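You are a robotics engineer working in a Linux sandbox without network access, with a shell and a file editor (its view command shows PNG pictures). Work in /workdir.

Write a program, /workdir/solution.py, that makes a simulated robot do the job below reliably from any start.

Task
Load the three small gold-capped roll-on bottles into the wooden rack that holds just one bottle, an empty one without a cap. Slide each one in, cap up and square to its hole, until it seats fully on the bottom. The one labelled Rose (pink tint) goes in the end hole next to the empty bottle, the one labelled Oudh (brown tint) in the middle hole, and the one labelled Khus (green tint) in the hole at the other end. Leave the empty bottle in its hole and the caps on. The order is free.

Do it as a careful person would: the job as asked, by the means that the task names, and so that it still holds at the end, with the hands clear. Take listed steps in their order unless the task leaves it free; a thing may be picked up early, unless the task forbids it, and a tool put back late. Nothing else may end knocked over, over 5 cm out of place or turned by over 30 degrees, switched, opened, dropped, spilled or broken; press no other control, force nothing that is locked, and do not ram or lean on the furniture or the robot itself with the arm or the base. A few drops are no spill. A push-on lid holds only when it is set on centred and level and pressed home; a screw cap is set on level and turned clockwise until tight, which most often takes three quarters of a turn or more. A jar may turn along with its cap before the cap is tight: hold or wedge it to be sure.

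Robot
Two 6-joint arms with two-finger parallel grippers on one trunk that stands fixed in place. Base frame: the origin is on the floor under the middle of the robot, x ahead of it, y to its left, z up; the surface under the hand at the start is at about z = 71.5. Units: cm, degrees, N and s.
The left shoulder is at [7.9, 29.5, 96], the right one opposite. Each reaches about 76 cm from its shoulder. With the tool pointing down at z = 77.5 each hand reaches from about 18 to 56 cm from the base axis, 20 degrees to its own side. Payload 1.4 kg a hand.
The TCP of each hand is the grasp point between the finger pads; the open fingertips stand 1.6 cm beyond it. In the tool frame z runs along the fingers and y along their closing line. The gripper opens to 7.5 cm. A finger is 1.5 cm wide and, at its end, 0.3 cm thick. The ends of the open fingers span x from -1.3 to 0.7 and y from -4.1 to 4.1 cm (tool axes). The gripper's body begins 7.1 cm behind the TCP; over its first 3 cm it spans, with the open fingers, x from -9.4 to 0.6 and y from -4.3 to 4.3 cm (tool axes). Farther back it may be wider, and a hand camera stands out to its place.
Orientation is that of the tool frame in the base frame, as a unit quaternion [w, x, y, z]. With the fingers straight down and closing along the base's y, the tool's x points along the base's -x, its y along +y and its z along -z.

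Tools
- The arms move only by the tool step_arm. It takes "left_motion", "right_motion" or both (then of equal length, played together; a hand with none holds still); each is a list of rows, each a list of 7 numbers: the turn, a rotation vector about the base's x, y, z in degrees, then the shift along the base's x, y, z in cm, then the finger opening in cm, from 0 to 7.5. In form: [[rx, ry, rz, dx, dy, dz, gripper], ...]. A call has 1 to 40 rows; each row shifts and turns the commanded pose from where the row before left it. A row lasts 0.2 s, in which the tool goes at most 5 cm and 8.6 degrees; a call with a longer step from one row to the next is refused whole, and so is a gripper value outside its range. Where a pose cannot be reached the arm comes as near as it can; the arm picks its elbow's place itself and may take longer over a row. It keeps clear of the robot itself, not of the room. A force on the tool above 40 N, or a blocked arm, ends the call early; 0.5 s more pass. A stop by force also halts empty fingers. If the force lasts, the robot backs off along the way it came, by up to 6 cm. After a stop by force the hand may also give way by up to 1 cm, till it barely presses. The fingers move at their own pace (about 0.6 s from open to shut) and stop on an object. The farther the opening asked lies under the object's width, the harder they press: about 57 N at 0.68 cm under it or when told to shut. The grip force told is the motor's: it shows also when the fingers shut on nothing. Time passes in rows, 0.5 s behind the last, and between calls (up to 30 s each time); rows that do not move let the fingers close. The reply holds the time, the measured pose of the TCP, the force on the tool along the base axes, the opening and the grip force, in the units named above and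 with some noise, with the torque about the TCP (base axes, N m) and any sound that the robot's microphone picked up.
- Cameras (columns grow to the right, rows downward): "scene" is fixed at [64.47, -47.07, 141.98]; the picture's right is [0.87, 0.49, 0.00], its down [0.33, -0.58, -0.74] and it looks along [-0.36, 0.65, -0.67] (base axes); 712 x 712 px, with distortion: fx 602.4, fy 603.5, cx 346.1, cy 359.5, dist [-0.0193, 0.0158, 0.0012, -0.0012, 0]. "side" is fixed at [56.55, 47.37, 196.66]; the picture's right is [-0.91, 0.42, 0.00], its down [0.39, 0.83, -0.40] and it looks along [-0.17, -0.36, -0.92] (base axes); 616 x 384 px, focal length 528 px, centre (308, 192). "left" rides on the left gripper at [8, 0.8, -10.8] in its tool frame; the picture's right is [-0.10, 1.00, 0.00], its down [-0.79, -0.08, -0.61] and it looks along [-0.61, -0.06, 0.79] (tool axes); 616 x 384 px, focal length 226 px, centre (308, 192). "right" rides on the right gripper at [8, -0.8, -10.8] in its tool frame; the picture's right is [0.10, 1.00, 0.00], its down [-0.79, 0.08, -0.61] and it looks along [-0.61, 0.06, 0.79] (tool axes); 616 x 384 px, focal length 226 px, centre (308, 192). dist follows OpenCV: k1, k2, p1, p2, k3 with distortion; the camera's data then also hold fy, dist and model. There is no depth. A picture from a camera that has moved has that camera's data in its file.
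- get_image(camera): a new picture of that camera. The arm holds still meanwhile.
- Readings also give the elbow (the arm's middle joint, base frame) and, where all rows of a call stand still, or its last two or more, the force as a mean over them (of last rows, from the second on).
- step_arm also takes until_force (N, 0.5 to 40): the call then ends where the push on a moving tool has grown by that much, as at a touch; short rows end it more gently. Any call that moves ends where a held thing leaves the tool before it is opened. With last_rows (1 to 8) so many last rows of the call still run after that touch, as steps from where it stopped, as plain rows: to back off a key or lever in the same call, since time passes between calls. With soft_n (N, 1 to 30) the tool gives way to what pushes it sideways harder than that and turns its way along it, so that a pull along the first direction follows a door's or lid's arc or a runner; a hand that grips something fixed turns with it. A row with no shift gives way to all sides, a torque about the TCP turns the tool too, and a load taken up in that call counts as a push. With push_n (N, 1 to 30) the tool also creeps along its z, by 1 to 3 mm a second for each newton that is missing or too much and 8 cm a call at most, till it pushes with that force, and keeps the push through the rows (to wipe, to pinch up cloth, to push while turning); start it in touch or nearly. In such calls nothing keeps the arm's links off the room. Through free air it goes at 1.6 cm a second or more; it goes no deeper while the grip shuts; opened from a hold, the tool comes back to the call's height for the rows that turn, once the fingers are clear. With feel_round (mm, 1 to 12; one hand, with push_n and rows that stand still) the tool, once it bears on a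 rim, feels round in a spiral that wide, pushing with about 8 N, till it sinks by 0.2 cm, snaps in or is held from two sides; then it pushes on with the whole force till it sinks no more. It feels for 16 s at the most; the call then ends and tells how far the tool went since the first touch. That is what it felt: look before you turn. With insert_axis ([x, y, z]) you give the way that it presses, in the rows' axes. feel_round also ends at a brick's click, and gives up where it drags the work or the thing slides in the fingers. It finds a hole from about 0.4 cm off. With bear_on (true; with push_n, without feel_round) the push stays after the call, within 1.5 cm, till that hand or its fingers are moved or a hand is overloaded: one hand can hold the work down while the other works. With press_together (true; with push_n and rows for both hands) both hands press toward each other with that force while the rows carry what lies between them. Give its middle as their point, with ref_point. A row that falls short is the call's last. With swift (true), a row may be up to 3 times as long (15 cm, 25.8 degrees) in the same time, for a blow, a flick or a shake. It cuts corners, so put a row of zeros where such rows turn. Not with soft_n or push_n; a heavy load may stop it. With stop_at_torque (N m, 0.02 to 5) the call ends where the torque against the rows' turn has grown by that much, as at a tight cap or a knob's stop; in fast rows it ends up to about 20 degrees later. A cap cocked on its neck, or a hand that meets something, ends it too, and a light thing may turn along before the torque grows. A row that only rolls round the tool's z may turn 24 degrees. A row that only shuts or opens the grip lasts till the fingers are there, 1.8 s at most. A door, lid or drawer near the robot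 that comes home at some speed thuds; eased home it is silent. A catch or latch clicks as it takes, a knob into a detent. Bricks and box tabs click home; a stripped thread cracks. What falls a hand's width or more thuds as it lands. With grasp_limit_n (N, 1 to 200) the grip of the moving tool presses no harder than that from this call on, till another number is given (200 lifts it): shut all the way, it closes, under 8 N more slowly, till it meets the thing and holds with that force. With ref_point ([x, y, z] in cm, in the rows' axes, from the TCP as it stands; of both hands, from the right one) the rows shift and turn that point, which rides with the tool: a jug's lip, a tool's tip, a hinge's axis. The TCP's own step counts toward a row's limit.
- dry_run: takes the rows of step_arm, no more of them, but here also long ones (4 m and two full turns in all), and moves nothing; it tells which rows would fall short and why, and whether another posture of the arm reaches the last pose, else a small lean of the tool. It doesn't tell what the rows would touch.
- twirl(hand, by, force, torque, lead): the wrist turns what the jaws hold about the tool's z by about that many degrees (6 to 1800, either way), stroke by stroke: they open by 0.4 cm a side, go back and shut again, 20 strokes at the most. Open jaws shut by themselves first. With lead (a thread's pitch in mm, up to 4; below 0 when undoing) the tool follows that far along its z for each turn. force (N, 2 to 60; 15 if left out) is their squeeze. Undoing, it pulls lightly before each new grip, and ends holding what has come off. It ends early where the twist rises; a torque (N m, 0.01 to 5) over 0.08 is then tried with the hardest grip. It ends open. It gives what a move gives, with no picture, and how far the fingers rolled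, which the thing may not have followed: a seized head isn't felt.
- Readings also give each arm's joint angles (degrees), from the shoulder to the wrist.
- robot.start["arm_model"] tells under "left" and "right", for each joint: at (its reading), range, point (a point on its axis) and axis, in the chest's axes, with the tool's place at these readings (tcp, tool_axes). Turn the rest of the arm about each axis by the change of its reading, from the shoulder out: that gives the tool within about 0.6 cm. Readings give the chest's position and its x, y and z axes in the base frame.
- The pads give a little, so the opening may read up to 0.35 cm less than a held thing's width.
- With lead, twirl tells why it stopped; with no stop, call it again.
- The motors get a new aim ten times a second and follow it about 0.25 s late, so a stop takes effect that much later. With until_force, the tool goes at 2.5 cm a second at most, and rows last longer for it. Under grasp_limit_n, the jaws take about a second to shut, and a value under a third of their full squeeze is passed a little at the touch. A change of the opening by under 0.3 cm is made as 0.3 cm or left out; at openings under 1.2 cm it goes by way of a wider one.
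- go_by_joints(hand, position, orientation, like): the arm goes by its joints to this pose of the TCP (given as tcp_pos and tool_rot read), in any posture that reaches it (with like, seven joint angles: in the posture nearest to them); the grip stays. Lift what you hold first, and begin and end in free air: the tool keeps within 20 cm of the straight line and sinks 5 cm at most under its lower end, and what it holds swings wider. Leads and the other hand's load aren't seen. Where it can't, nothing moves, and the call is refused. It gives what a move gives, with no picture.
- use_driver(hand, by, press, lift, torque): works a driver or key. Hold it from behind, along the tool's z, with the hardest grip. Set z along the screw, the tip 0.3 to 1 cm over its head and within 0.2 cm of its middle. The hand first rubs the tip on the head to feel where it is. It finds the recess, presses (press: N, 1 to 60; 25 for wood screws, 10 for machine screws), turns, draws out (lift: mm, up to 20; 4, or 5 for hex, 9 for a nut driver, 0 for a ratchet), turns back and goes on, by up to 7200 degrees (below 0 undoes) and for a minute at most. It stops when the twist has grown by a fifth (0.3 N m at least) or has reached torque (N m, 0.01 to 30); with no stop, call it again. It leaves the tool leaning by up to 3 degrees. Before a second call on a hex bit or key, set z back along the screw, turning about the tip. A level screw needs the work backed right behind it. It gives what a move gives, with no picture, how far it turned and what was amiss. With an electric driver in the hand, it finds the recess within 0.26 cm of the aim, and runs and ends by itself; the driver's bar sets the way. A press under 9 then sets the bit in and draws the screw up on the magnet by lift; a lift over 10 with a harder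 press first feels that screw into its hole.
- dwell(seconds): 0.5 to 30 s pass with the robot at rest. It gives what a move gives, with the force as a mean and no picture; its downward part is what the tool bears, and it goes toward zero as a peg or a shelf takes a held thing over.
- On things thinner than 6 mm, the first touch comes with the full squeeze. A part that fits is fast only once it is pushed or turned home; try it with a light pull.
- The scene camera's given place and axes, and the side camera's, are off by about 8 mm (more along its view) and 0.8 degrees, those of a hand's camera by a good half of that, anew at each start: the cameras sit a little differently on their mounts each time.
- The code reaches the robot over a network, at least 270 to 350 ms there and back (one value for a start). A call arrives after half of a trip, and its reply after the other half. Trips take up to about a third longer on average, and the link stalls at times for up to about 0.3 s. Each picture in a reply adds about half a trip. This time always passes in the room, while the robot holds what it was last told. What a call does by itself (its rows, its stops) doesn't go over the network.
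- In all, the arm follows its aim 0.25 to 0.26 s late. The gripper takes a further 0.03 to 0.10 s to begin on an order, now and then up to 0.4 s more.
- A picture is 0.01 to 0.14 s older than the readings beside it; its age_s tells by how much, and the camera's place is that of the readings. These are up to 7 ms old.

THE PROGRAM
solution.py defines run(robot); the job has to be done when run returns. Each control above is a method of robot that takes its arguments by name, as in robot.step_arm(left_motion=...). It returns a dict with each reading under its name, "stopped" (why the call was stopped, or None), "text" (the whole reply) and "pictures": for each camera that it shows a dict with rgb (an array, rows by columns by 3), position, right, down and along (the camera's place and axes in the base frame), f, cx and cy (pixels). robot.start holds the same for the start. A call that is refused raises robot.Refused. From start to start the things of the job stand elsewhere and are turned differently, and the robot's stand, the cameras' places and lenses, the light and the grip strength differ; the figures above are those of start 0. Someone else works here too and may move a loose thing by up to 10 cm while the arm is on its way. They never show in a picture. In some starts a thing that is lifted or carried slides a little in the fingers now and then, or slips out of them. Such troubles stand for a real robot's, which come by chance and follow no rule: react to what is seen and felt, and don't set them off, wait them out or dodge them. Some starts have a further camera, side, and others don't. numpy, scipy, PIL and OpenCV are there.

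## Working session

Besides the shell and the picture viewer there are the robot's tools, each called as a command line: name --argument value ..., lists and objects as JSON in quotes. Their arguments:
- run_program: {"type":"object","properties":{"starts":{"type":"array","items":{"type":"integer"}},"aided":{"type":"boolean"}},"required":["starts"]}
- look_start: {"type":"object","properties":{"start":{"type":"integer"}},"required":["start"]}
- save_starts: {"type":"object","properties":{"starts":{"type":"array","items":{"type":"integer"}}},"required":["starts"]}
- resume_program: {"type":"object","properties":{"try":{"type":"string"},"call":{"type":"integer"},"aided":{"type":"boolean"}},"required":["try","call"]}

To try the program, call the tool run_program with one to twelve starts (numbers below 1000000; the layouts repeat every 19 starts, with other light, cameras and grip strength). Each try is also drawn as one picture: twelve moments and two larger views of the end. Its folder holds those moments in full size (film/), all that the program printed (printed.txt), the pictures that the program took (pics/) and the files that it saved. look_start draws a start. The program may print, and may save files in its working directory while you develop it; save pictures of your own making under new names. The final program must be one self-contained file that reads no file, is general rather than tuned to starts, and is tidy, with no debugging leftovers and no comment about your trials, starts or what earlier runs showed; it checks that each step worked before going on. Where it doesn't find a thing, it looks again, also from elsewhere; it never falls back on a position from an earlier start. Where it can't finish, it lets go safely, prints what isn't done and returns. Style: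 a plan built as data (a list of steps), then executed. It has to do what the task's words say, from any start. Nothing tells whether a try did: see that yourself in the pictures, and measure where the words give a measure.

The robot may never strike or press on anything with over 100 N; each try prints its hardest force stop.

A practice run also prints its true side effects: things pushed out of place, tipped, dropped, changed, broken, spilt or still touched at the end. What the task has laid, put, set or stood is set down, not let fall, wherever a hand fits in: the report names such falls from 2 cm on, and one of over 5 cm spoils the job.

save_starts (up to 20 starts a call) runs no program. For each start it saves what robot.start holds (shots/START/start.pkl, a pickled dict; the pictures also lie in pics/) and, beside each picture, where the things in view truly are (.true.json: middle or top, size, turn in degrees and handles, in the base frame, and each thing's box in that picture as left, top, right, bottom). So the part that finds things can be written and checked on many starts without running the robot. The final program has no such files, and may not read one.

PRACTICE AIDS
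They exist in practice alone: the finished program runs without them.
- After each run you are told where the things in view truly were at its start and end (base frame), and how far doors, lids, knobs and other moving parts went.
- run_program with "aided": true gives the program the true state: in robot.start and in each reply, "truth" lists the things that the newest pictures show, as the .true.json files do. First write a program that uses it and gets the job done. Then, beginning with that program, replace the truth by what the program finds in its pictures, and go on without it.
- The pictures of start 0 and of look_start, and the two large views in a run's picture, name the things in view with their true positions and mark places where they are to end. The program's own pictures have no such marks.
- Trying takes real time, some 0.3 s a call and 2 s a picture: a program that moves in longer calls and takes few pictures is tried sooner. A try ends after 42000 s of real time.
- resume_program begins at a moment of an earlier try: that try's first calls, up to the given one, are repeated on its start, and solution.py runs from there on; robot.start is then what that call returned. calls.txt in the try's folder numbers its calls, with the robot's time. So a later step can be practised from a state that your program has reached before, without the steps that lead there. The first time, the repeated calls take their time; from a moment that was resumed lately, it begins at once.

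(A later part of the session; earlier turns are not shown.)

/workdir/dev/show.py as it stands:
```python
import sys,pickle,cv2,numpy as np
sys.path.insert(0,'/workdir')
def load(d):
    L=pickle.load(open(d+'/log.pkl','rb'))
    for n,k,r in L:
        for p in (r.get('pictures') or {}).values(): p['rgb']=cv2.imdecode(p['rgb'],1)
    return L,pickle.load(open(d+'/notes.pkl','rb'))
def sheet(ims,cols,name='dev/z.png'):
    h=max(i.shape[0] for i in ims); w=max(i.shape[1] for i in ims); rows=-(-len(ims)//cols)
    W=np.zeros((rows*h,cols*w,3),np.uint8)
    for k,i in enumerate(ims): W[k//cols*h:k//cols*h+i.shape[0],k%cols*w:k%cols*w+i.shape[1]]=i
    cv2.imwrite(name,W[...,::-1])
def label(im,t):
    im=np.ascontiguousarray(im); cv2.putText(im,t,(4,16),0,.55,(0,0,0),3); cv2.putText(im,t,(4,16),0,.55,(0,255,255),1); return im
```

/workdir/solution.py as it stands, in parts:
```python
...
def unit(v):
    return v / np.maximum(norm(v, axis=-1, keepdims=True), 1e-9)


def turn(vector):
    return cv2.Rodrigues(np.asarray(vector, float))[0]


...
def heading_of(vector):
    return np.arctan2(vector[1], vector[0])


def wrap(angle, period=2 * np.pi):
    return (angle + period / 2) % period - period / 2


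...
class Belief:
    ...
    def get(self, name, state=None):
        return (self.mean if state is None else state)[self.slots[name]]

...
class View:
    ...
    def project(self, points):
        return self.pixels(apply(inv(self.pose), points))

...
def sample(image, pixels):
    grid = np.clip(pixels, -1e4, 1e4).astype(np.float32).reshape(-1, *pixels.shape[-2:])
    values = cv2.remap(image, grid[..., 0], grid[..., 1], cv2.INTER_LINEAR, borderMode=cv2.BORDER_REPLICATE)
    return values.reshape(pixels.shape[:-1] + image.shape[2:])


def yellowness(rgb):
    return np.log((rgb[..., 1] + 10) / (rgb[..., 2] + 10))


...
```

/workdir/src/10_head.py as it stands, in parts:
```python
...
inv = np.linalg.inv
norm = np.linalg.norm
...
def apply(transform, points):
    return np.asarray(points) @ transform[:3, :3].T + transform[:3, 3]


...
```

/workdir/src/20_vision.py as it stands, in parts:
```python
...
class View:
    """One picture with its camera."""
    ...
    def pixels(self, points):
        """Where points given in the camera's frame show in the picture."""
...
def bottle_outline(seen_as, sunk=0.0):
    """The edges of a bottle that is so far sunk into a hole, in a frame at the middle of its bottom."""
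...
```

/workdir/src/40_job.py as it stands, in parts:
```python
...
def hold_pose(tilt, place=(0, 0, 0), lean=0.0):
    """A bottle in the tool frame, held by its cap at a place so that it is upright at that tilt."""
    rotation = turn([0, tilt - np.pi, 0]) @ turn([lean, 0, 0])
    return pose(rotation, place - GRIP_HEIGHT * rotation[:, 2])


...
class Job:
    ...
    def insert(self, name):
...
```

View /workdir/runs/007_start17/film.png

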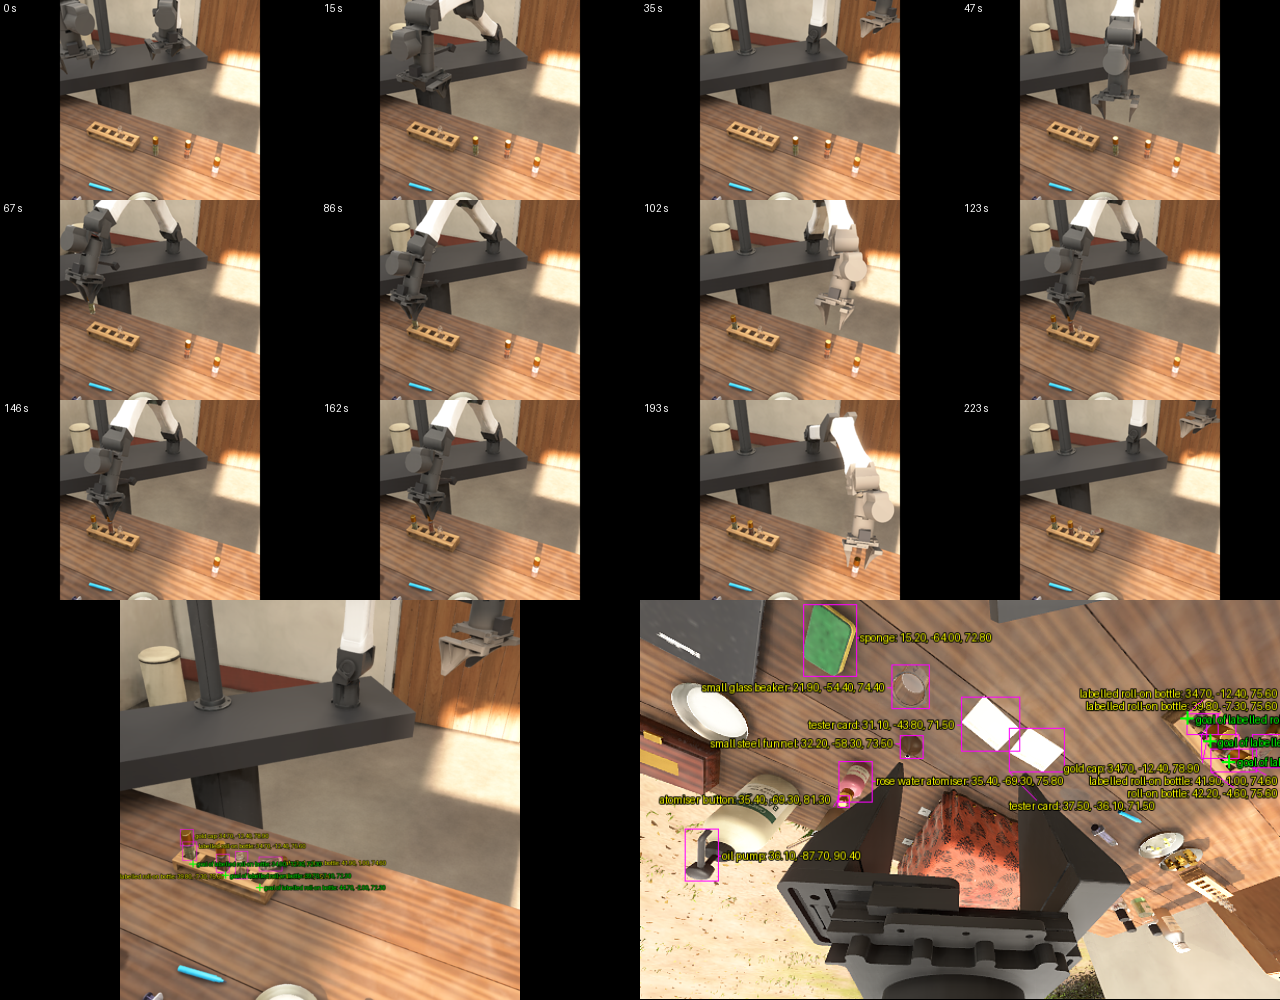

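```bash
cd /workdir && python3 - <<'E'
import sys; sys.path.insert(0,'dev')
from show import *
ims=[]
for d,ids in (('runs/007_start7',(126,128,131)),('runs/007_start17',(133,136,138))):
    L,N=load(d)
    for i in ids:
        for c,p in L[i][2]['pictures'].items(): ims.append(label(p['rgb'],'%s %d %s'%(d[-2:],i,c)))
sheet(ims,3)
E
```

```text
(no output)
```

View /workdir/dev/z.png

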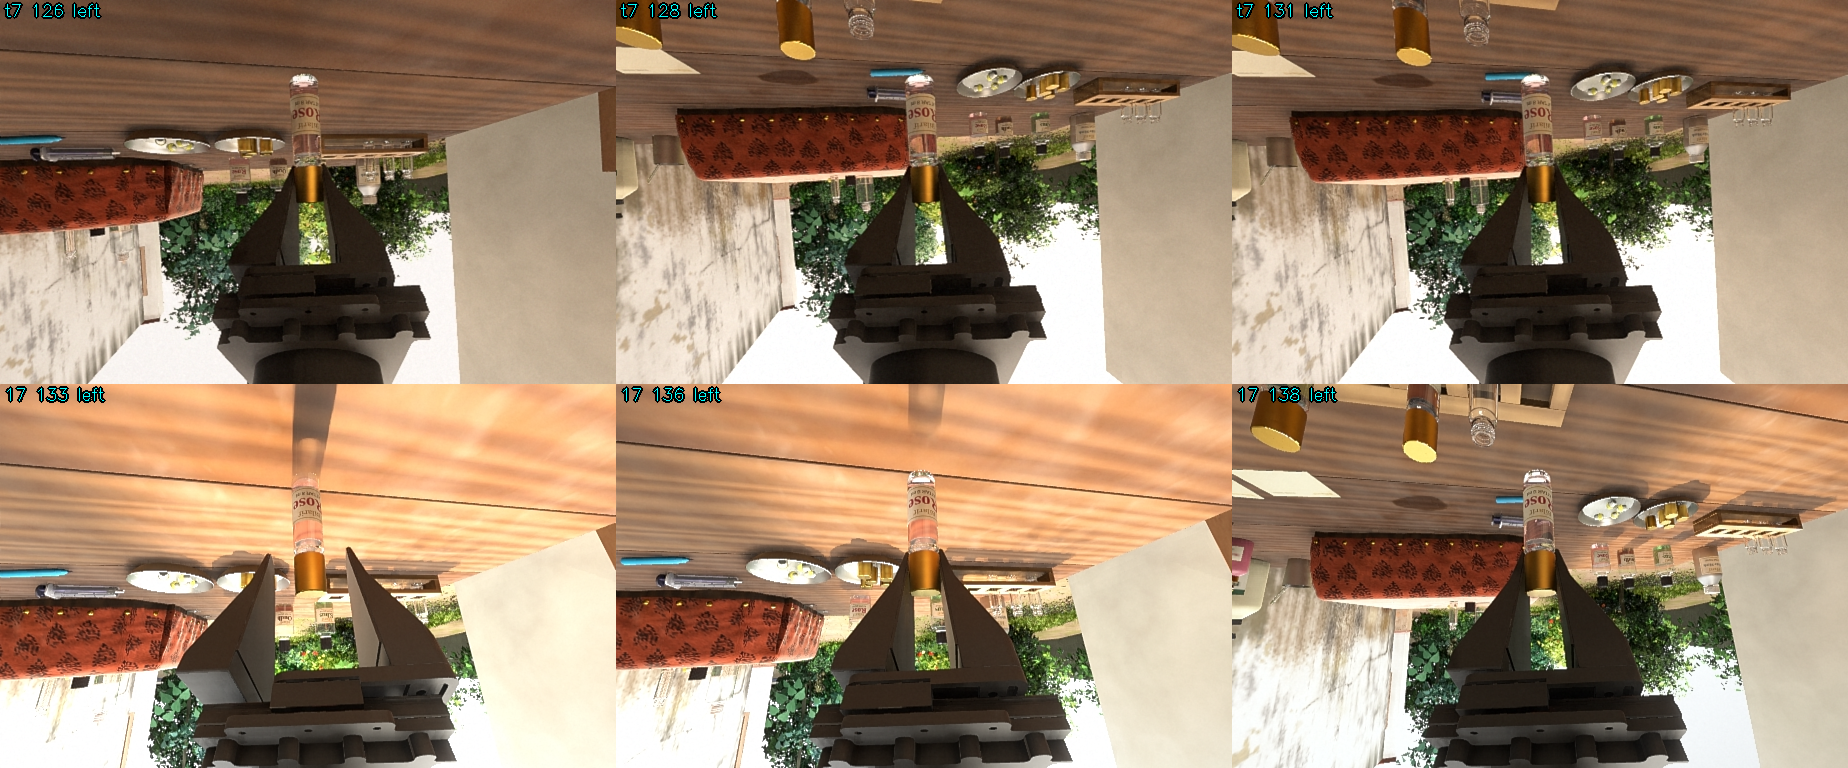

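```bash
cd /workdir && cat > dev/brief.py <<'E'
import sys; sys.path.insert(0,'/workdir/dev')
import pickle, numpy as np
np.set_printoptions(precision=2,suppress=True,linewidth=220)
for d in sys.argv[1:]:
    N=pickle.load(open(d+'/notes.pkl','rb')); print('==',d); eye=None
    for i,t,k in N:
        if t=='watch':
            h=k['bottle'][:2,3]-k['eye'][:2,3]; h/=np.linalg.norm(h); b=k['bottom']
            print('(%d %.2f %.2f %.2f)'%(i,b[:2]@h,b[:2]@[-h[1],h[0]],b[2]),end=' ')
        elif t=='pick miss': print('pick',k['miss'],end=' ')
        elif t=='slid': print('SLID',k['after']*[1,1,1,57.3,57.3],'%.2f'%k['agree'],end=' ')
        elif t=='on the rim': print('RIM',end=' ')
        elif t=='seated': print('SEATED',k['found'],k['at'])
        elif t=='trouble': print('TROUBLE',i,k['text'])
    print()
E
python3 dev/brief.py runs/006_start0 runs/007_*
```

```text
== runs/006_start0
pick [0.17 0.06 0.12] (34 -0.23 0.16 6.37) (36 -0.09 0.09 1.95) (38 -0.31 0.01 0.94) (40 -0.30 0.10 0.30) (42 0.03 0.02 0.31) (44 -0.00 0.01 -1.01) (46 0.22 -0.03 -2.30) (48 0.24 -0.04 -2.31) SEATED True [ 0.14 -0.2  -2.3 ]
pick [ 0.2  -0.11  0.09] (63 -0.09 -0.03 6.17) (65 0.07 0.08 1.73) (67 -0.42 -0.00 0.77) (69 -0.31 -0.00 0.27) (71 0.05 -0.00 0.36) (73 0.02 -0.00 -0.92) (75 0.20 0.00 -2.10) (77 0.16 -0.06 -2.27) (79 0.22 -0.08 -2.28) SEATED True [ 0.09 -0.19 -2.26]
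pick [ 0.15 -0.03  0.22] SLID [-0.02 -0.01 -0.19 31.55 -0.  ] 0.80 (94 -0.16 0.15 6.55) (96 -0.12 0.03 1.84) (98 -0.02 0.02 1.10) (100 0.03 0.01 0.40) (102 -0.02 -0.01 -0.91) SLID [-0.37 -0.02 -0.46 31.83 -0.07] 0.80 (104 0.31 -0.03 -1.92) (106 0.29 -0.02 -1.95) SEATED True [ 0.25 -0.18 -2.33]

== runs/007_start1
pick [-0.93 -0.01 -0.26] pick [-0.55 -0.03 -0.36] pick [-0.46 -0.04 -0.36] pick [-0.51 -0.03 -0.36] pick [-0.46 -0.01 -0.24] pick [-0.39 -0.03 -0.24] (45 -0.17 -0.25 6.43) (47 -0.20 -0.22 1.82) (49 0.06 -0.29 1.21) (51 0.02 -0.10 0.49) (53 -0.10 -0.19 -0.86) (55 0.12 -0.15 -2.01) (57 0.01 -0.10 -2.29) (59 0.33 -0.18 -2.29) SEATED True [ 0.14 -0.34 -2.34]
pick [ 0.58 -0.08  0.49] pick [ 0.39 -0.26  0.23] pick [-0.2   0.05 -0.12] (78 -0.07 -0.38 6.38) (80 0.11 -0.32 1.76) (82 -0.08 -0.03 1.41) (84 0.46 0.15 1.16) (86 0.28 0.12 0.74) (88 -0.19 -0.00 0.29) (90 0.13 0.05 0.33) (92 0.04 0.03 0.21) (94 -0.15 0.00 -1.10) (96 -0.21 0.08 -2.24) (98 0.20 -0.01 -2.25) SEATED True [ 0.08 -0.28 -2.29]
pick [0.24 0.12 0.26] pick [-0.89 -0.01 -0.44] pick [-0.1  -0.04 -0.09] SLID [ 0.3  -0.04 -0.44 38.32 -0.46] 0.87 (117 -0.22 -0.66 5.97) (119 -0.61 -0.32 1.28) (121 -0.00 -0.05 1.20) (123 0.19 0.23 0.48) (125 -0.01 0.07 0.33) (127 0.56 -0.04 -0.55) (129 0.04 -0.06 -1.99) (131 0.34 -0.04 -2.00) SEATED True [ 0.02  0.02 -2.31]

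== runs/007_start12
pick [0.04 0.01 0.03] (34 -0.39 -0.20 6.18) (36 -0.02 -0.08 1.94) (38 -0.01 -0.04 1.16) (40 0.04 0.05 0.42) (42 0.31 0.11 -0.04) (44 0.49 0.17 -0.04) RIM (46 -0.32 -0.11 1.48) (48 -0.25 -0.07 0.84) (50 -0.26 -0.01 0.24) (52 0.03 0.10 0.30) (54 -0.03 -0.01 -0.86) (56 -0.01 0.01 -2.33) (58 0.02 0.01 -2.33) SEATED True [ 0.14 -0.11 -2.36]
pick [0.18 0.01 0.17] SLID [-0.18 -0.02  0.   30.69 -0.07] 0.87 (73 -0.26 -0.05 6.20) (75 -0.05 -0.11 1.98) (77 -0.09 -0.10 1.06) (79 -0.10 -0.03 0.36) (81 -0.19 0.11 -1.06) (83 -0.08 0.05 -2.26) (85 0.21 -0.06 -2.29) SEATED True [ 0.16 -0.13 -2.27]
pick [0.19 0.17 0.12] pick [-0.18  0.06 -0.16] (102 -0.00 -0.15 6.48) (104 -0.01 -0.14 2.09) (106 -0.13 0.01 1.08) (108 -0.07 0.16 0.51) (110 -0.19 0.15 0.19) (112 -0.01 -0.02 0.48) (114 -0.17 -0.06 -1.12) (116 -0.16 0.04 -2.28) (118 0.14 -0.01 -2.31) SEATED True [ 0.14 -0.08 -2.29]

== runs/007_start17
pick [ 0.22 -0.06  0.28] pick [ 0.03  0.08 -0.04] SLID [-0.22 -0.   -0.18 31.21  0.59] 0.83 (36 -0.07 -0.16 6.50) (38 0.04 -0.07 1.93) (40 -0.01 -0.04 1.08) (42 0.20 -0.04 0.45) (44 -0.47 0.11 0.08) (46 0.15 0.05 0.25) (48 0.09 -0.13 0.26) (50 0.01 -0.06 0.20) (52 0.01 0.07 -0.82) (54 -0.05 0.02 -2.17) (56 0.22 0.00 -2.31) SEATED True [ 0.14 -0.19 -2.28]
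pick [ 0.04 -0.09  0.29] SLID [ 0.28 -0.    0.98 29.33 -0.07] 0.79 (71 0.05 0.09 6.48) (73 -0.12 0.04 1.91) (75 -0.13 0.02 1.09) (77 -0.03 0.00 0.55) (79 0.28 -0.04 -0.01) (81 0.41 -0.02 -0.00) RIM (83 -0.05 -0.02 1.76) (85 0.12 -0.02 1.37) (87 0.20 0.06 0.49) (89 0.18 0.03 0.45) (91 0.16 0.03 0.42) (93 0.15 0.00 0.41) (95 0.13 0.00 0.40) (97 0.13 0.01 0.38) (99 0.41 0.00 -0.01) (101 0.52 0.01 -0.01) RIM (103 -0.13 -0.00 1.86) (105 -0.57 -0.04 0.88) (107 -0.36 0.01 0.54) (109 -0.39 0.02 0.43) (111 -0.08 -0.01 0.48) (113 0.01 -0.00 -0.89) (115 0.18 0.04 -2.12) (117 0.12 0.01 -2.31) (119 0.21 -0.02 -2.31) SEATED True [ 0.12 -0.18 -2.26]
pick [ 0.23 -0.06  0.31] pick [-0.57  0.08 -0.34] pick [-0.2   0.02  0.02] SLID [ 0.3   0.02 -0.31 40.71  0.63] 0.79 TROUBLE 138 the rack does not show
TROUBLE 141 the rack does not show
TROUBLE 144 the rack does not show
TROUBLE 147 the rack does not show

== runs/007_start2
pick [ 0.06 -0.07  0.08] (34 -0.75 -0.10 6.04) (36 0.11 0.03 2.10) (38 -0.48 -0.18 0.73) (40 -0.01 -0.01 0.39) (42 0.18 -0.06 -0.71) (44 -0.02 -0.00 -2.30) (46 0.04 0.02 -2.31) SEATED True [ 0.03 -0.09 -2.35]
pick [ 0.16 -0.09  0.2 ] SLID [-0.13 -0.01 -0.   31.16 -0.18] 0.91 (61 -0.11 -0.08 6.45) (63 -0.17 -0.07 1.94) (65 -0.15 0.01 0.94) (67 0.27 -0.08 0.74) (69 -0.00 0.13 0.53) (71 -0.30 0.12 0.29) (73 -0.12 -0.10 0.31) (75 0.27 -0.03 0.58) (77 -0.05 0.01 0.52) (79 0.27 -0.04 -0.02) (81 0.41 -0.07 -0.01) RIM (83 0.08 -0.00 1.91) (85 0.08 -0.04 1.24) (87 0.21 -0.04 0.61) (89 -0.17 0.03 0.30) (91 -0.18 0.05 0.44) (93 0.10 -0.00 0.60) (95 0.20 -0.00 -0.70) (97 -0.17 -0.05 -2.30) (99 -0.01 -0.05 -2.32) SEATED True [-0.07  0.02 -2.33]
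pick [ 0.11 -0.07  0.18] SLID [ 0.01 -0.02  0.01 30.61  0.1 ] 0.76 (114 -0.04 0.23 6.36) (116 -0.16 0.14 1.87) (118 -0.39 -0.12 0.82) (120 -0.37 -0.02 0.25) (122 0.18 0.06 0.37) (124 -0.19 0.01 0.26) (126 -0.04 0.04 0.63) (128 0.07 -0.02 -0.84) (130 0.17 -0.04 -2.16) (132 0.17 -0.03 -2.31) (134 0.22 -0.02 -2.32) SEATED True [ 0.11 -0.19 -2.29]

== runs/007_start7
pick [-0.26  0.19  0.02] pick [ 0.04  0.04 -0.27] SLID [-0.    0.01 -0.18 30.46  0.07] 0.87 (40 -0.41 -0.19 5.77) (42 -0.22 -0.09 1.86) (44 -0.32 0.20 1.10) (46 -0.05 0.16 0.50) (48 -0.07 0.04 0.44) (50 0.05 -0.06 -0.80) (52 -0.12 -0.02 -2.31) (54 0.15 -0.02 -2.32) SEATED True [-0.06 -0.01 -2.29]
pick [0.16 0.08 0.25] SLID [-0.08 -0.02  0.11 35.62  0.14] 0.96 (69 -0.07 -0.22 6.45) (71 -0.21 -0.15 1.90) (73 -0.07 -0.03 1.16) (75 0.09 -0.00 0.57) (77 0.23 0.06 -0.03) (79 0.46 0.03 -0.01) RIM (81 -0.34 -0.11 1.73) (83 0.52 0.16 1.68) (85 0.28 -0.02 0.72) (87 -0.29 -0.11 0.35) (89 0.13 -0.01 0.46) (91 -0.01 0.01 0.41) (93 0.49 0.01 -0.01) (95 0.68 -0.00 -0.01) RIM (97 -0.21 0.12 1.91) (99 -0.16 -0.03 1.28) (101 0.08 -0.06 0.80) (103 -0.40 -0.02 0.39) (105 -0.32 -0.06 0.41) (107 -0.18 0.07 0.43) (109 0.12 -0.01 -0.54) (111 -0.04 -0.08 -2.17) (113 0.22 -0.02 -2.30) SEATED True [ 0.15 -0.18 -2.28]
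pick [0.06 0.02 0.16] TROUBLE 128 the rack does not show
TROUBLE 131 the rack does not show
TROUBLE 134 the rack does not show
TROUBLE 137 the rack does not show
```

```bash
cd /workdir && cat > dev/zoom.py <<'E'
import sys; sys.path.insert(0,'/workdir/dev')
from show import *
import importlib, solution as S
COL=[(255,255,0),(0,128,255),(255,0,255),(0,255,0),(0,255,255)]
def zoom(view,seen_as,sunk=0,Z=5,w=60,h=150,txt='',draw=True):
    c=view.pixels(S.apply(seen_as,[[0,0,4]]))[0]
    x0,y0=int(c[0]-w/2),int(c[1]-h/2)
    M=np.float32([[1/Z,0,x0],[0,1/Z,y0]])
    im=cv2.warpAffine(view.rgb,M,(w*Z,h*Z),flags=cv2.INTER_CUBIC|cv2.WARP_INVERSE_MAP).clip(0,255).astype(np.uint8)
    if draw:
        o=S.bottle_outline(seen_as,sunk); P=view.pixels(S.apply(seen_as,o.points))
        for p,k in zip(P,o.kind): cv2.circle(im,(int((p[0]-x0)*Z),int((p[1]-y0)*Z)),1,COL[k],-1)
    return label(im,txt)
if __name__=='__main__':
    ims=[]
    for a in sys.argv[1:]:
        d,ids=a.split(':'); L,N=load('runs/'+d)
        for i in map(int,ids.split(',')):
            v=S.View(list(L[i][2]['pictures'].values())[0]); sa=None; sunk=0
            for j,t,k in N:
                if j!=i: continue
                if t=='bottle': sa=S.inv(k['eye'])@k['bottle']
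                if t=='held': mount=k['mount']; sunk=k['sunk']
                if t in('held','slid'): sa=S.inv(mount)@S.hold_pose(k['after'][3],k['after'][:3],k['after'][4])
            ims.append(zoom(v,sa,sunk,txt='%s %d'%(d[-7:],i)))
    sheet(ims,min(6,len(ims)))
E
python3 dev/zoom.py 007_start1:112,115,129 006_start0:102,104 007_start17:136
```

```text
(no output)
```

View /workdir/dev/z.png

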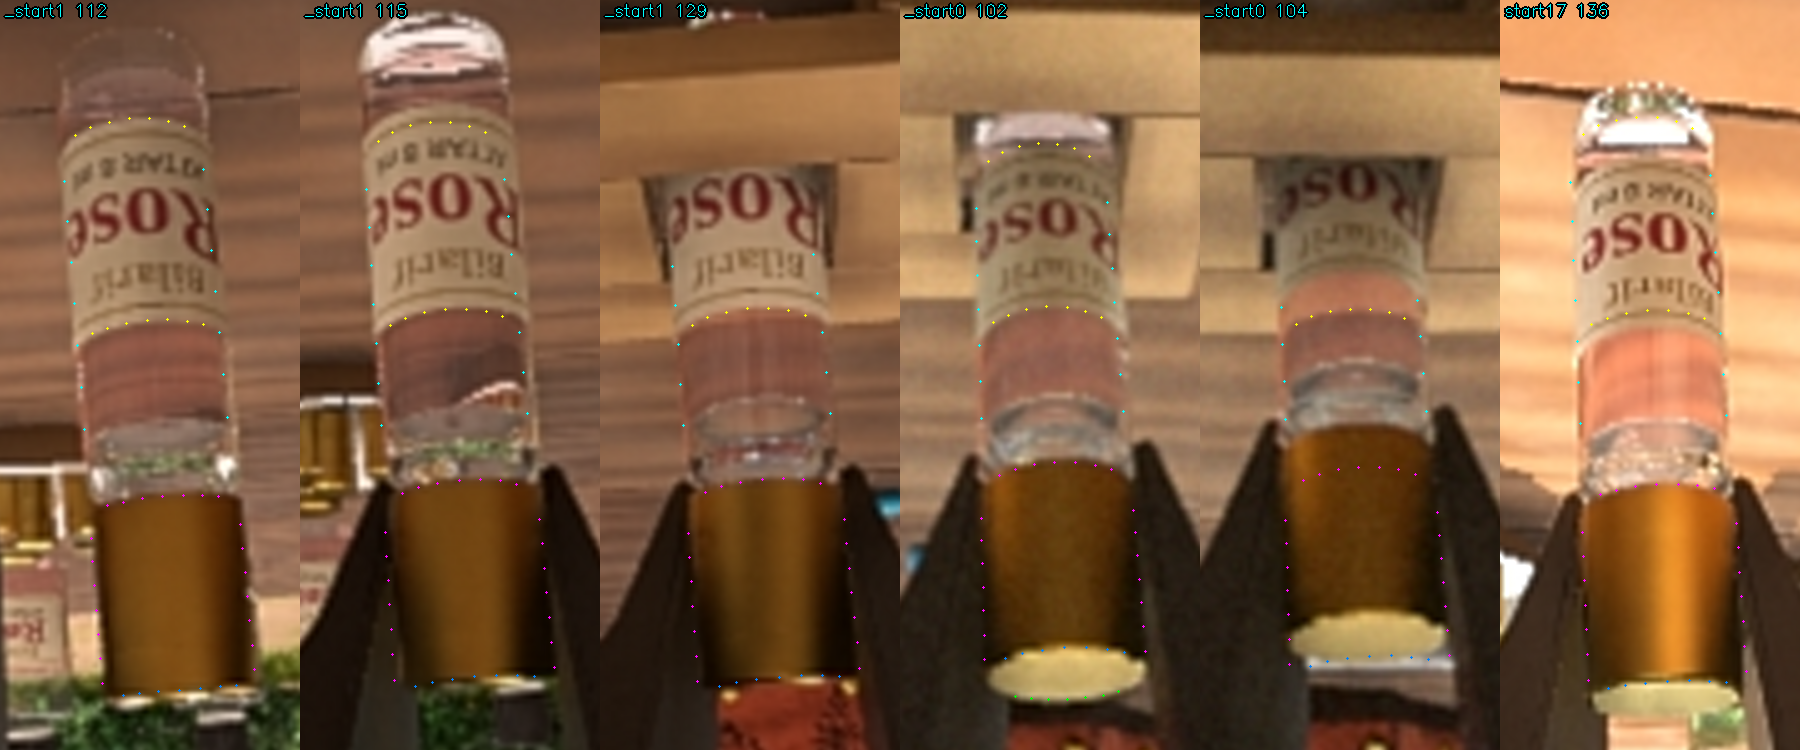

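```bash
cd /workdir && python3 - <<'E'
import sys,json,glob; sys.path.insert(0,'dev')
from show import *
L,N=load('runs/007_start1')
for t in L[112][2]['truth']:
    if any(w in str(t) for w in ('bottle','cap','rack')): print(t)
for d in glob.glob('runs/007*'):
    L,N=load(d)
    print(d,[round(k['width'],2) for i,t,k in N if t=='held'][::6])
print(L[113][2]['text'])
E
```

```text
{'name': 'labelled roll-on bottle', 'centre': [65.8, 4.9, 74.8], 'size': [1.8, 1.8, 6.6], 'yaw': -135.0, 'tilt': 0, 'foot_top_z': [71.5, 78.1]}
{'name': 'first sales rack hole', 'top': [44.8, -16.2, 72.3], 'size': [2.2, 2.2], 'yaw': -135.0}
{'name': 'labelled roll-on bottle', 'centre': [39.7, -21.6, 75.6], 'size': [1.8, 1.8, 6.6], 'yaw': -134.0, 'tilt': 0, 'foot_top_z': [72.3, 78.9]}
{'name': 'third sales rack hole', 'top': [39.7, -21.3, 72.3], 'size': [2.2, 2.2], 'yaw': -135.0}
{'name': 'labelled roll-on bottle', 'centre': [34.6, -26.6, 75.6], 'size': [1.8, 1.8, 6.6], 'yaw': -135.0, 'tilt': 0, 'foot_top_z': [72.3, 78.9]}
{'name': 'fifth sales rack hole', 'top': [34.6, -26.4, 72.3], 'size': [2.2, 2.2], 'yaw': -135.0}
{'name': 'roll-on bottle', 'centre': [42.2, -18.8, 75.6], 'size': [1.8, 1.8, 6.6], 'yaw': -135.0, 'tilt': 0, 'foot_top_z': [72.3, 78.9]}
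{'name': 'gold cap', 'centre': [65.8, 4.9, 78.1], 'size': [1.8, 1.8, 2.2], 'yaw': -135.0, 'tilt': 0, 'foot_top_z': [77.0, 79.3]}
{'name': 'gold cap', 'centre': [74.4, -10.5, 73.0], 'size': [1.8, 1.8, 2.2], 'yaw': -135.0, 'tilt': 0, 'foot_top_z': [71.9, 74.1]}
{'name': 'gold cap', 'centre': [77.1, -9.1, 73.0], 'size': [1.8, 1.8, 2.2], 'yaw': -135.0, 'tilt': 0, 'foot_top_z': [71.9, 74.1]}
{'name': 'gold cap', 'centre': [76.7, -11.7, 73.0], 'size': [1.8, 1.8, 2.2], 'yaw': -135.0, 'tilt': 0, 'foot_top_z': [71.9, 74.1]}
{'name': 'steel cap dish', 'centre': [76.7, -11.7, 72.3], 'size': [10.0, 10.0, 1.6], 'yaw': -135.0, 'tilt': 0, 'foot_top_z': [71.5, 73.1]}
{'name': 'gold cap', 'centre': [79.3, -11.3, 73.0], 'size': [1.8, 1.8, 2.2], 'yaw': -135.0, 'tilt': 0, 'foot_top_z': [71.9, 74.1]}
{'name': 'gold cap', 'centre': [77.9, -14.0, 73.0], 'size': [1.8, 1.8, 2.2], 'yaw': -135.0, 'tilt': 0, 'foot_top_z': [71.9, 74.1]}
runs/007_start1 [1.77, 1.77, 1.73, 1.73, 1.75]
runs/007_start17 [1.78, 1.78, 1.75, 1.74, 1.74, 1.74, 1.74, 1.69]
runs/007_start2 [1.76, 1.76, 1.77, 1.77, 1.76, 1.76, 1.76]
runs/007_start7 [1.76, 1.76, 1.73, 1.73, 1.73, 1.73, 1.7]
runs/007_start12 [1.76, 1.74, 1.74, 1.79, 1.79, 1.79]
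t: 179.9
left_tcp_pos: [33.84, -13.17, 80.31]
left_tool_rot: [0.237, 0.349, 0.902, -0.092]
left_contact_force: [-1.5, 1.8, 1.3]
left_torque: [0.06, 0.0, 0.01]
left_grip_width: 1.79
left_grasp_force: 28.6
left_joint angles: [58.5, 45.8, 0.0, 83.7, 22.0, 97.9, 14.3]
left_elbow: [16.91, 12.21, 114.42]
right_tcp_pos: [23.17, -47.38, 99.55]
right_tool_rot: [0.002, 0.149, 0.989, -0.005]
right_contact_force: [0.1, 1.3, -0.5]
right_torque: [0.02, -0.02, -0.03]
right_grip_width: 7.5
right_grasp_force: 0.1
right_joint angles: [-41.0, 2.2, 0.0, 98.8, 78.6, 90.3, -23.9]
right_elbow: [8.31, -32.0, 122.41]
left joints allow a turn about the tool's z of: [130.0, -100.0]
chest position: [-0.01, -0.01, 95.99]
chest axes: [[1.0, 0.0, 0.0], [0.0, 1.0, 0.0], [0.0, 0.0, 1.0]]
```

```bash
cd /workdir && cat > dev/a17.py <<'E'
import sys,glob; sys.path.insert(0,'dev')
from show import *
import solution as S
np.set_printoptions(precision=2,suppress=True,linewidth=200)
rows=[];ims=[]
for d in sorted(glob.glob('runs/007*')):
    L,N=load(d)
    T0=L[0][2]['truth']
    rk=[t for t in T0 if t['name']=='sales rack'][0]['centre']
    bs=[t['centre'] for t in T0 if t['name'].startswith('labelled')]
    rackok={i for i,t,k in N if t=='rack' and k['seen']>100 and k['agree']>.8}
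    seated={i for i,t,k in N if t=='seated'}
    for i,t,k in N:
        if t=='bottle' and i in rackok and i not in seated and k['agree']>.5:
            b=min(bs,key=lambda c:np.linalg.norm(np.array(c)[:2]-k['bottle'][:2,3]))
            rel=np.array(b)-rk; R=k['rack']; yaw=S.heading_of(R[:3,0]); dy=S.wrap(yaw-np.pi/4,np.pi)
            p=R[:3,3]+S.turn(dy*S.UP)@np.r_[rel[:2],-3.1]
            h=S.unit((p-k['eye'][:3,3])*[1,1,0]); e=k['bottle'][:3,3]-p
            print(d,i,'dist %.1f'%np.linalg.norm(p+[0,0,4]-k['eye'][:3,3]),'err along %.2f across %.2f z %.2f'%(e@h,e@np.cross(S.UP,h),e[2]),k['seen'],'%.2f'%k['agree'])
E
python3 dev/a17.py
```

```text
runs/007_start1 25 dist 19.6 err along 0.13 across -0.02 z -0.06 63 0.78
runs/007_start1 27 dist 15.4 err along 0.13 across -0.02 z -0.05 63 0.79
runs/007_start1 29 dist 14.0 err along 0.12 across -0.03 z -0.05 56 0.77
runs/007_start1 31 dist 13.7 err along 0.12 across -0.03 z -0.05 56 0.86
runs/007_start1 33 dist 13.7 err along 0.12 across -0.03 z -0.05 56 0.84
runs/007_start1 35 dist 13.7 err along 0.12 across -0.02 z -0.05 56 0.84
runs/007_start1 37 dist 13.8 err along 0.12 across -0.02 z -0.05 56 0.80
runs/007_start1 39 dist 13.8 err along 0.12 across -0.03 z -0.04 56 0.79
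runs/007_start1 65 dist 20.2 err along 0.16 across -0.03 z -0.06 63 0.86
runs/007_start1 67 dist 16.1 err along 0.16 across -0.06 z -0.06 63 0.89
runs/007_start1 69 dist 14.2 err along 0.15 across -0.05 z -0.06 63 0.79
runs/007_start1 71 dist 14.1 err along 0.16 across -0.07 z -0.06 63 0.89
runs/007_start1 73 dist 14.0 err along 0.15 across -0.08 z -0.06 56 0.80
runs/007_start12 25 dist 20.7 err along 0.17 across 0.02 z -0.10 63 0.67
runs/007_start12 27 dist 16.5 err along 0.16 across -0.00 z -0.09 63 0.68
runs/007_start12 29 dist 14.4 err along 0.17 across -0.02 z -0.09 63 0.68
runs/007_start12 64 dist 20.8 err along 0.26 across -0.09 z -0.11 63 0.70
runs/007_start12 66 dist 16.4 err along 0.25 across -0.10 z -0.11 63 0.60
runs/007_start17 25 dist 20.8 err along 0.16 across -0.02 z -0.03 63 0.65
runs/007_start17 27 dist 16.4 err along 0.13 across -0.04 z -0.03 63 0.75
runs/007_start17 29 dist 14.4 err along 0.13 across -0.05 z -0.02 63 0.86
runs/007_start17 31 dist 14.2 err along 0.13 across -0.06 z -0.02 63 0.83
runs/007_start17 62 dist 20.7 err along 0.27 across -0.06 z -0.04 63 0.78
runs/007_start17 64 dist 16.3 err along 0.26 across -0.09 z -0.04 63 0.84
runs/007_start17 66 dist 14.4 err along 0.26 across -0.10 z -0.04 63 0.86
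runs/007_start2 25 dist 20.4 err along 0.13 across 0.02 z -0.09 63 0.81
runs/007_start2 27 dist 16.2 err along 0.12 across -0.00 z -0.08 63 0.83
runs/007_start2 29 dist 14.1 err along 0.13 across -0.03 z -0.08 63 0.75
runs/007_start2 52 dist 20.3 err along 0.21 across -0.08 z -0.09 63 0.75
runs/007_start2 54 dist 16.0 err along 0.21 across -0.08 z -0.09 63 0.71
runs/007_start7 29 dist 22.0 err along 0.08 across 0.02 z -0.04 63 0.75
runs/007_start7 31 dist 17.8 err along 0.07 across 0.02 z -0.04 63 0.76
runs/007_start7 33 dist 15.8 err along 0.08 across 0.03 z -0.04 63 0.78
runs/007_start7 35 dist 15.4 err along 0.08 across 0.02 z -0.04 63 0.79
runs/007_start7 60 dist 21.9 err along 0.14 across -0.00 z -0.05 63 0.78
```

```bash
cd /workdir && cat > dev/a18.py <<'E'
import sys,glob; sys.path.insert(0,'dev')
from show import *
import solution as S
np.set_printoptions(precision=2,suppress=True,linewidth=200)
ims=[];res=[]
H=np.arange(-0.5,8.5,0.01)
for d in sorted(glob.glob('runs/007*')):
    L,N=load(d)
    T0=L[0][2]['truth']
    rk=[t for t in T0 if t['name']=='sales rack'][0]['centre']
    bs=[t['centre'] for t in T0 if t['name'].startswith('labelled')]
    rackok={i for i,t,k in N if t=='rack' and k['seen']>100 and k['agree']>.8}
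    seated={i for i,t,k in N if t=='seated'}
    last=None
    for i,t,k in N:
        if t=='bottle' and i in rackok and i not in seated and k['agree']>.5:
            b=min(bs,key=lambda c:np.linalg.norm(np.array(c)[:2]-k['bottle'][:2,3]))
            rel=np.array([12.02,12.02,0]) if b[1]-rk[1]<15 else np.array([16.97,21.21,0])
            R=k['rack']; yaw=S.heading_of(R[:3,0]); dy=S.wrap(yaw-np.pi/4,np.pi)
            p=R[:3,3]+S.turn(dy*S.UP)@np.r_[rel[:2],-3.1]
            v=S.View(list(L[i][2]['pictures'].values())[0]); v.pose=k['eye']
            h=S.unit((p-k['eye'][:3,3])*[1,1,0]); c=np.cross(S.UP,h)
            p=p+c*((k['bottle'][:3,3]-p)@c)
            A=np.linspace(-40,40,17)*S.DEG
            def prof(r):
                P=p+H[:,None,None]*S.UP+r*(-np.cos(A)[:,None]*h+np.sin(A)[:,None]*c)
                return S.sample(v.rgb,v.project(P)).mean(1)
            pr=prof(0.91); lum=np.log(pr@S.LUMA+10); ye=S.yellowness(pr)
            def edge(f,lo,hi,sg):
                g=sg*(f[12:]-f[:-12]); hh=H[6:-6]; m=(hh>lo)&(hh<hi); g=np.where(m,g,-9); j=g.argmax()
                w=np.maximum(g-0.6*g[j],0); return (w*hh).sum()/w.sum()
            X=np.arange(-1.4,1.4,0.01)
            def side(f,hs):
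                P=p+np.array(hs)[None,:,None]*S.UP+X[:,None,None]*c
                q=f(S.sample(v.rgb,v.project(P))).mean(1); g=abs(q[12:]-q[:-12]); xx=X[6:-6]; o=[]
                for sg in(-1,1):
                    gg=np.where((sg*xx>.7)&(sg*xx<1.15),g,0); w=np.maximum(gg-.6*gg.max(),0); o.append((w*xx).sum()/w.sum())
                return (o[1]-o[0])/2
            dist=np.linalg.norm(p+[0,0,4]-k['eye'][:3,3])
            r=[dist,rel[0],edge(lum,.9,1.3,1),edge(lum,3.5,3.9,-1),edge(ye,5.3,5.9,1),edge(lum,7.5,8,1),side(lambda c:c[...,2],np.arange(1.7,3.2,.1)),side(S.yellowness,np.arange(5.9,7.4,.1)),side(lambda c:c@S.LUMA,np.arange(5.9,7.4,.1))]
            res.append(r); print(d[-7:],i,np.array(r))
res=np.array(res); print(np.median(res,0))
E
python3 dev/a18.py
```

```text
_start1 25 [19.59 12.02  1.2   3.66  5.67  7.73  0.93  0.81  0.86]
_start1 27 [15.43 12.02  1.21  3.65  5.64  7.72  0.88  0.83  0.87]
_start1 29 [14.03 12.02  1.2   3.63  5.59  7.71  0.86  0.82  0.87]
_start1 31 [13.72 12.02  1.2   3.63  5.59  7.7   0.85  0.84  0.87]
_start1 33 [13.68 12.02  1.19  3.62  5.59  7.7   0.83  0.83  0.87]
_start1 35 [13.7  12.02  1.21  3.63  5.59  7.71  0.85  0.83  0.87]
_start1 37 [13.8  12.02  1.2   3.63  5.6   7.7   0.86  0.83  0.87]
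_start1 39 [13.76 12.02  1.21  3.64  5.6   7.71  0.85  0.83  0.87]
_start1 65 [20.23 16.97  1.26  3.75  5.74  7.78  0.92  0.81  0.86]
_start1 67 [16.05 16.97  1.27  3.74  5.7   7.76  0.91  0.83  0.87]
_start1 69 [14.21 16.97  1.26  3.7   5.66  7.75  0.9   0.84  0.87]
_start1 71 [14.07 16.97  1.25  3.69  5.65  7.75  0.86  0.84  0.88]
_start1 73 [14.03 16.97  1.24  3.67  5.62  7.74  0.86  0.83  0.87]
start12 25 [20.68 12.02  1.24  3.72  5.78  7.74  0.82  0.77  0.84]
start12 27 [16.52 12.02  1.24  3.7   5.71  7.78  0.85  0.81  0.87]
start12 29 [14.4  12.02  1.22  3.66  5.66  7.75  0.86  0.81  0.87]
start12 64 [20.79 16.97  1.27  3.83  5.82  7.81  0.94  0.76  0.83]
start12 66 [16.37 16.97  1.28  3.8   5.79  7.81  0.93  0.79  0.85]
start17 25 [20.85 12.02  1.19  3.64  5.7   7.76  0.93  0.81  0.85]
start17 27 [16.5  12.02  1.2   3.63  5.66  7.8   0.94  0.83  0.86]
start17 29 [14.49 12.02  1.22  3.63  5.64  7.78  0.88  0.84  0.88]
start17 31 [14.27 12.02  1.22  3.63  5.63  7.76  0.89  0.85  0.89]
start17 62 [20.75 16.97  1.01  3.81  5.81  7.86  0.83  0.8   0.84]
start17 64 [16.34 16.97  0.91  3.79  5.78  7.88  0.83  0.82  0.86]
start17 66 [14.43 16.97  1.29  3.74  5.7   7.82  0.87  0.83  0.87]
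_start2 25 [20.4  12.02  1.22  3.68  5.73  7.73  0.86  0.79  0.85]
_start2 27 [16.16 12.02  1.24  3.66  5.68  7.74  0.85  0.82  0.87]
_start2 29 [14.12 12.02  1.21  3.64  5.63  7.76  0.86  0.82  0.88]
_start2 52 [20.28 16.97  1.27  3.79  5.79  7.8   0.93  0.8   0.87]
_start2 54 [16.03 16.97  1.28  3.77  5.75  7.8   0.92  0.8   0.86]
_start7 29 [22.04 12.02  1.21  3.66  5.7   7.71  0.91  0.79  0.85]
_start7 31 [17.77 12.02  1.2   3.65  5.66  7.73  0.95  0.82  0.86]
_start7 33 [15.82 12.02  1.2   3.65  5.64  7.75  0.93  0.82  0.86]
_start7 35 [15.41 12.02  1.21  3.64  5.63  7.76  0.86  0.84  0.88]
_start7 60 [21.89 16.97  1.22  3.69  5.69  7.7   0.92  0.78  0.83]
[16.03 12.02  1.22  3.66  5.66  7.75  0.87  0.82  0.87]
```

```bash
cd /workdir && cat > dev/a19.py <<'E'
import sys,glob; sys.path.insert(0,'dev')
from show import *
import solution as S
np.set_printoptions(precision=2,suppress=True,linewidth=200)
for d in sys.argv[1:]:
    L,N=load(d); print('==',d)
    last=None
    for i,t,k in N:
        if t=='watch':
            T=L[i][2].get('truth',[])
            rk=[t for t in T if t['name']=='sales rack']
            if not rk: continue
            rk=min(rk,key=lambda t:np.linalg.norm(np.array(t['centre'])-k['rack'][:3,3]))
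            b=max([t for t in T if t['name'].startswith('labelled')],key=lambda t:-np.linalg.norm(np.array(t['centre'])-S.apply(k['bottle'],[0,0,3.3])))
            est=S.apply(k['bottle'],[0,0,3.3])-k['rack'][:3,3]; tru=np.array(b['centre'])-rk['centre']-[0,0,1.55]
            h=S.unit((k['bottle'][:3,3]-k['eye'][:3,3])*[1,1,0]); e=est-tru
            print('(%d %.2f %.2f %.2f t%s/%.1f)'%(i,e@h,e@np.cross(S.UP,h),e[2],b['tilt'],np.degrees(np.arccos(k['bottle'][2,2]))),end=' ')
        if t=='seated': print()
E
python3 dev/a19.py runs/006_start0 runs/007_start1 runs/007_start17
```

```text
== runs/006_start0
(34 0.08 -0.02 -0.08 t0/0.2) (36 0.07 0.05 -0.00 t0/0.2) (38 0.08 0.04 -0.01 t1/0.9) (40 0.04 0.04 -0.05 t1/1.2) (42 0.06 0.09 -0.04 t1/0.8) (44 0.05 0.07 -0.06 t1/1.2) (46 0.15 0.02 -0.05 t1/1.2) (48 0.16 0.02 -0.06 t1/1.2) 
(63 0.06 -0.01 -0.08 t1/0.4) (65 0.02 0.01 -0.02 t1/0.4) (67 0.01 -0.05 -0.08 t1/1.3) (69 0.04 0.02 -0.09 t1/1.3) (71 0.08 0.01 0.01 t1/0.6) (73 0.07 0.00 -0.07 t1/0.9) (75 -0.03 -0.01 -0.05 t1/0.9) (77 -0.00 0.01 -0.02 t1/1.0) (79 -0.02 -0.08 -0.03 t1/0.9) 
(94 -0.08 -0.03 -0.10 t2/0.5) (96 -0.07 -0.06 -0.01 t1/0.1) (98 -0.04 0.01 -0.05 t1/0.0) (100 -0.07 -0.06 -0.05 t1/0.1) (102 -0.03 -0.01 -0.06 t1/0.5) (104 0.09 0.00 0.33 t0/1.6) (106 0.20 0.07 0.30 t0/2.3) 
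== runs/007_start1
(45 -0.08 0.01 -0.02 t0/0.6) (47 -0.03 -0.05 -0.03 t1/0.6) (49 -0.00 -0.04 -0.04 t0/0.5) (51 -0.03 0.01 -0.06 t1/0.5) (53 -0.02 -0.08 -0.01 t0/0.6) (55 0.03 -0.06 -0.06 t1/0.2) (57 0.07 -0.01 -0.04 t1/0.3) (59 -0.01 -0.00 -0.04 t0/0.8) 
(78 -0.06 0.06 0.03 t0/0.2) (80 -0.05 0.07 0.01 t1/0.4) (82 -0.11 0.07 -0.04 t1/0.7) (84 -0.06 0.01 0.01 t2/1.2) (86 -0.09 0.03 -0.01 t1/0.9) (88 -0.11 0.05 -0.06 t1/1.0) (90 -0.09 0.01 -0.02 t1/0.7) (92 -0.03 0.04 -0.04 t1/0.7) (94 -0.08 0.07 -0.05 t0/0.6) (96 -0.08 -0.01 0.01 t1/0.9) (98 -0.11 0.01 -0.00 t0/0.3) 
(117 0.16 -0.08 0.12 t8/0.5) (119 0.09 -0.03 0.13 t8/0.7) (121 0.06 -0.06 0.15 t7/0.7) (123 0.09 -0.09 0.13 t7/1.0) (125 0.06 -0.08 0.18 t8/0.6) (127 0.07 0.04 0.19 t7/1.5) (129 0.12 -0.04 0.16 t8/0.6) (131 0.05 0.03 0.15 t8/0.7) 
== runs/007_start17
(36 0.07 -0.00 -0.05 t1/0.3) (38 0.05 -0.06 -0.02 t1/0.3) (40 0.01 -0.05 -0.07 t1/0.4) (42 0.06 -0.07 -0.10 t1/0.4) (44 0.03 -0.00 -0.07 t1/1.2) (46 0.08 -0.04 -0.00 t1/0.5) (48 0.01 -0.06 0.01 t1/0.2) (50 0.02 -0.05 -0.05 t0/0.2) (52 -0.03 -0.03 -0.07 t0/0.7) (54 -0.03 -0.06 -0.02 t0/0.7) (56 0.02 -0.03 -0.06 t0/0.6) 
(71 -0.05 -0.07 -0.07 t0/0.5) (73 -0.02 -0.02 -0.04 t0/0.4) (75 -0.03 -0.03 -0.06 t0/0.4) (77 -0.06 -0.07 -0.00 t0/0.6) (79 -0.06 -0.00 -0.06 t0/0.3) (81 -0.01 -0.07 -0.05 t0/0.1) (83 -0.03 -0.02 0.01 t0/0.2) (85 -0.01 -0.03 -0.08 t0/0.2) (87 -0.06 0.02 -0.06 t0/0.5) (89 -0.08 -0.01 -0.00 t0/0.5) (91 -0.01 -0.06 -0.03 t0/0.6) (93 -0.02 -0.09 -0.04 t0/0.6) (95 -0.04 -0.09 -0.05 t0/0.7) (97 -0.04 -0.09 -0.07 t0/0.7) (99 0.07 0.03 -0.06 t0/0.4) (101 0.04 0.03 -0.06 t0/0.2) (103 0.01 0.01 -0.09 t1/0.1) (105 0.05 0.03 -0.07 t0/1.0) (107 -0.04 0.04 -0.02 t0/0.7) (109 0.02 -0.01 -0.02 t0/0.8) (111 -0.00 0.08 -0.07 t1/0.4) (113 0.05 0.02 -0.04 t0/0.8) (115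 0.02 0.11 -0.07 t0/0.9) (117 0.04 0.02 -0.06 t1/1.1) (119 0.05 0.05 -0.06 t1/1.1) 
```

```bash
cd /workdir && python3 - <<'E'
import sys,glob; sys.path.insert(0,'dev')
from show import *
import zoom as Z, solution as S
np.set_printoptions(precision=2,suppress=True,linewidth=200)
ims=[]
for d in sorted(glob.glob('runs/00[67]*')):
    L,N=load(d); print(d)
    print('  survey',[ (i,k['tint']) for i,t,k in N if t=='tint' and 'name' not in k])
    for n in('Khus','Oudh','Rose'):
        a=np.array([k['tint'] for i,t,k in N if t=='tint' and k.get('name')==n]); print('  ',n,a.min(0),a.max(0))
    for i,t,k in N:
        if t=='tint' and 'name' not in k:
            kk=[q for j,u,q in N if j==i and u=='bottle'][-1]
            ims.append(Z.zoom(S.View(list(L[i][2]['pictures'].values())[0]),S.inv(kk['eye'])@kk['bottle'],Z=3,w=34,h=100,txt=d[-2:],draw=False))
sheet(ims,18)
E
```

```text
runs/006_start0
  survey [(19, array([-0.26, -0.39], dtype=float32)), (21, array([-0.26, -0.97], dtype=float32)), (23, array([ 0.07, -0.65], dtype=float32))]
   Khus [ 0.08 -0.44] [ 0.11 -0.32]
   Oudh [-0.28 -0.83] [-0.24 -0.67]
   Rose [-0.27 -0.17] [-0.22  0.05]
runs/007_start1
  survey [(19, array([ 0.04, -0.72], dtype=float32)), (21, array([-0.2, -1.1], dtype=float32)), (23, array([-0.27, -0.52], dtype=float32))]
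   Khus [ 0.03 -0.81] [ 0.04 -0.65]
   Oudh [-0.35 -1.07] [-0.31 -0.98]
   Rose [-0.29 -0.39] [-0.2 -0.3]
runs/007_start12
  survey [(19, array([-0.26, -0.93], dtype=float32)), (21, array([-0.24, -0.24], dtype=float32)), (23, array([ 0.1 , -0.62], dtype=float32))]
   Khus [ 0.04 -0.65] [ 0.05 -0.55]
   Oudh [-0.26 -0.96] [-0.23 -0.76]
   Rose [-0.23 -0.15] [-0.21 -0.07]
runs/007_start17
  survey [(19, array([-0.46, -0.76], dtype=float32)), (21, array([-0.31, -0.1 ], dtype=float32)), (23, array([ 0.06, -0.63], dtype=float32))]
   Khus [ 0.03 -0.49] [ 0.07 -0.35]
   Oudh [-0.43 -0.69] [-0.33 -0.56]
   Rose [-0.3  -0.03] [-0.2   0.13]
runs/007_start2
  survey [(19, array([-0.26, -0.43], dtype=float32)), (21, array([-0.27, -1.08], dtype=float32)), (23, array([ 0.08, -0.77], dtype=float32))]
   Khus [ 0.03 -0.69] [ 0.05 -0.6 ]
   Oudh [-0.26 -1.02] [-0.22 -0.89]
   Rose [-0.23 -0.32] [-0.22 -0.18]
runs/007_start7
  survey [(19, array([ 0.11, -0.71], dtype=float32)), (21, array([-0.24, -1.08], dtype=float32)), (27, array([-0.29, -0.4 ], dtype=float32))]
   Khus [ 0.06 -0.76] [ 0.08 -0.69]
   Oudh [-0.27 -1.05] [-0.26 -0.91]
   Rose [-0.26 -0.4 ] [-0.15 -0.35]
```

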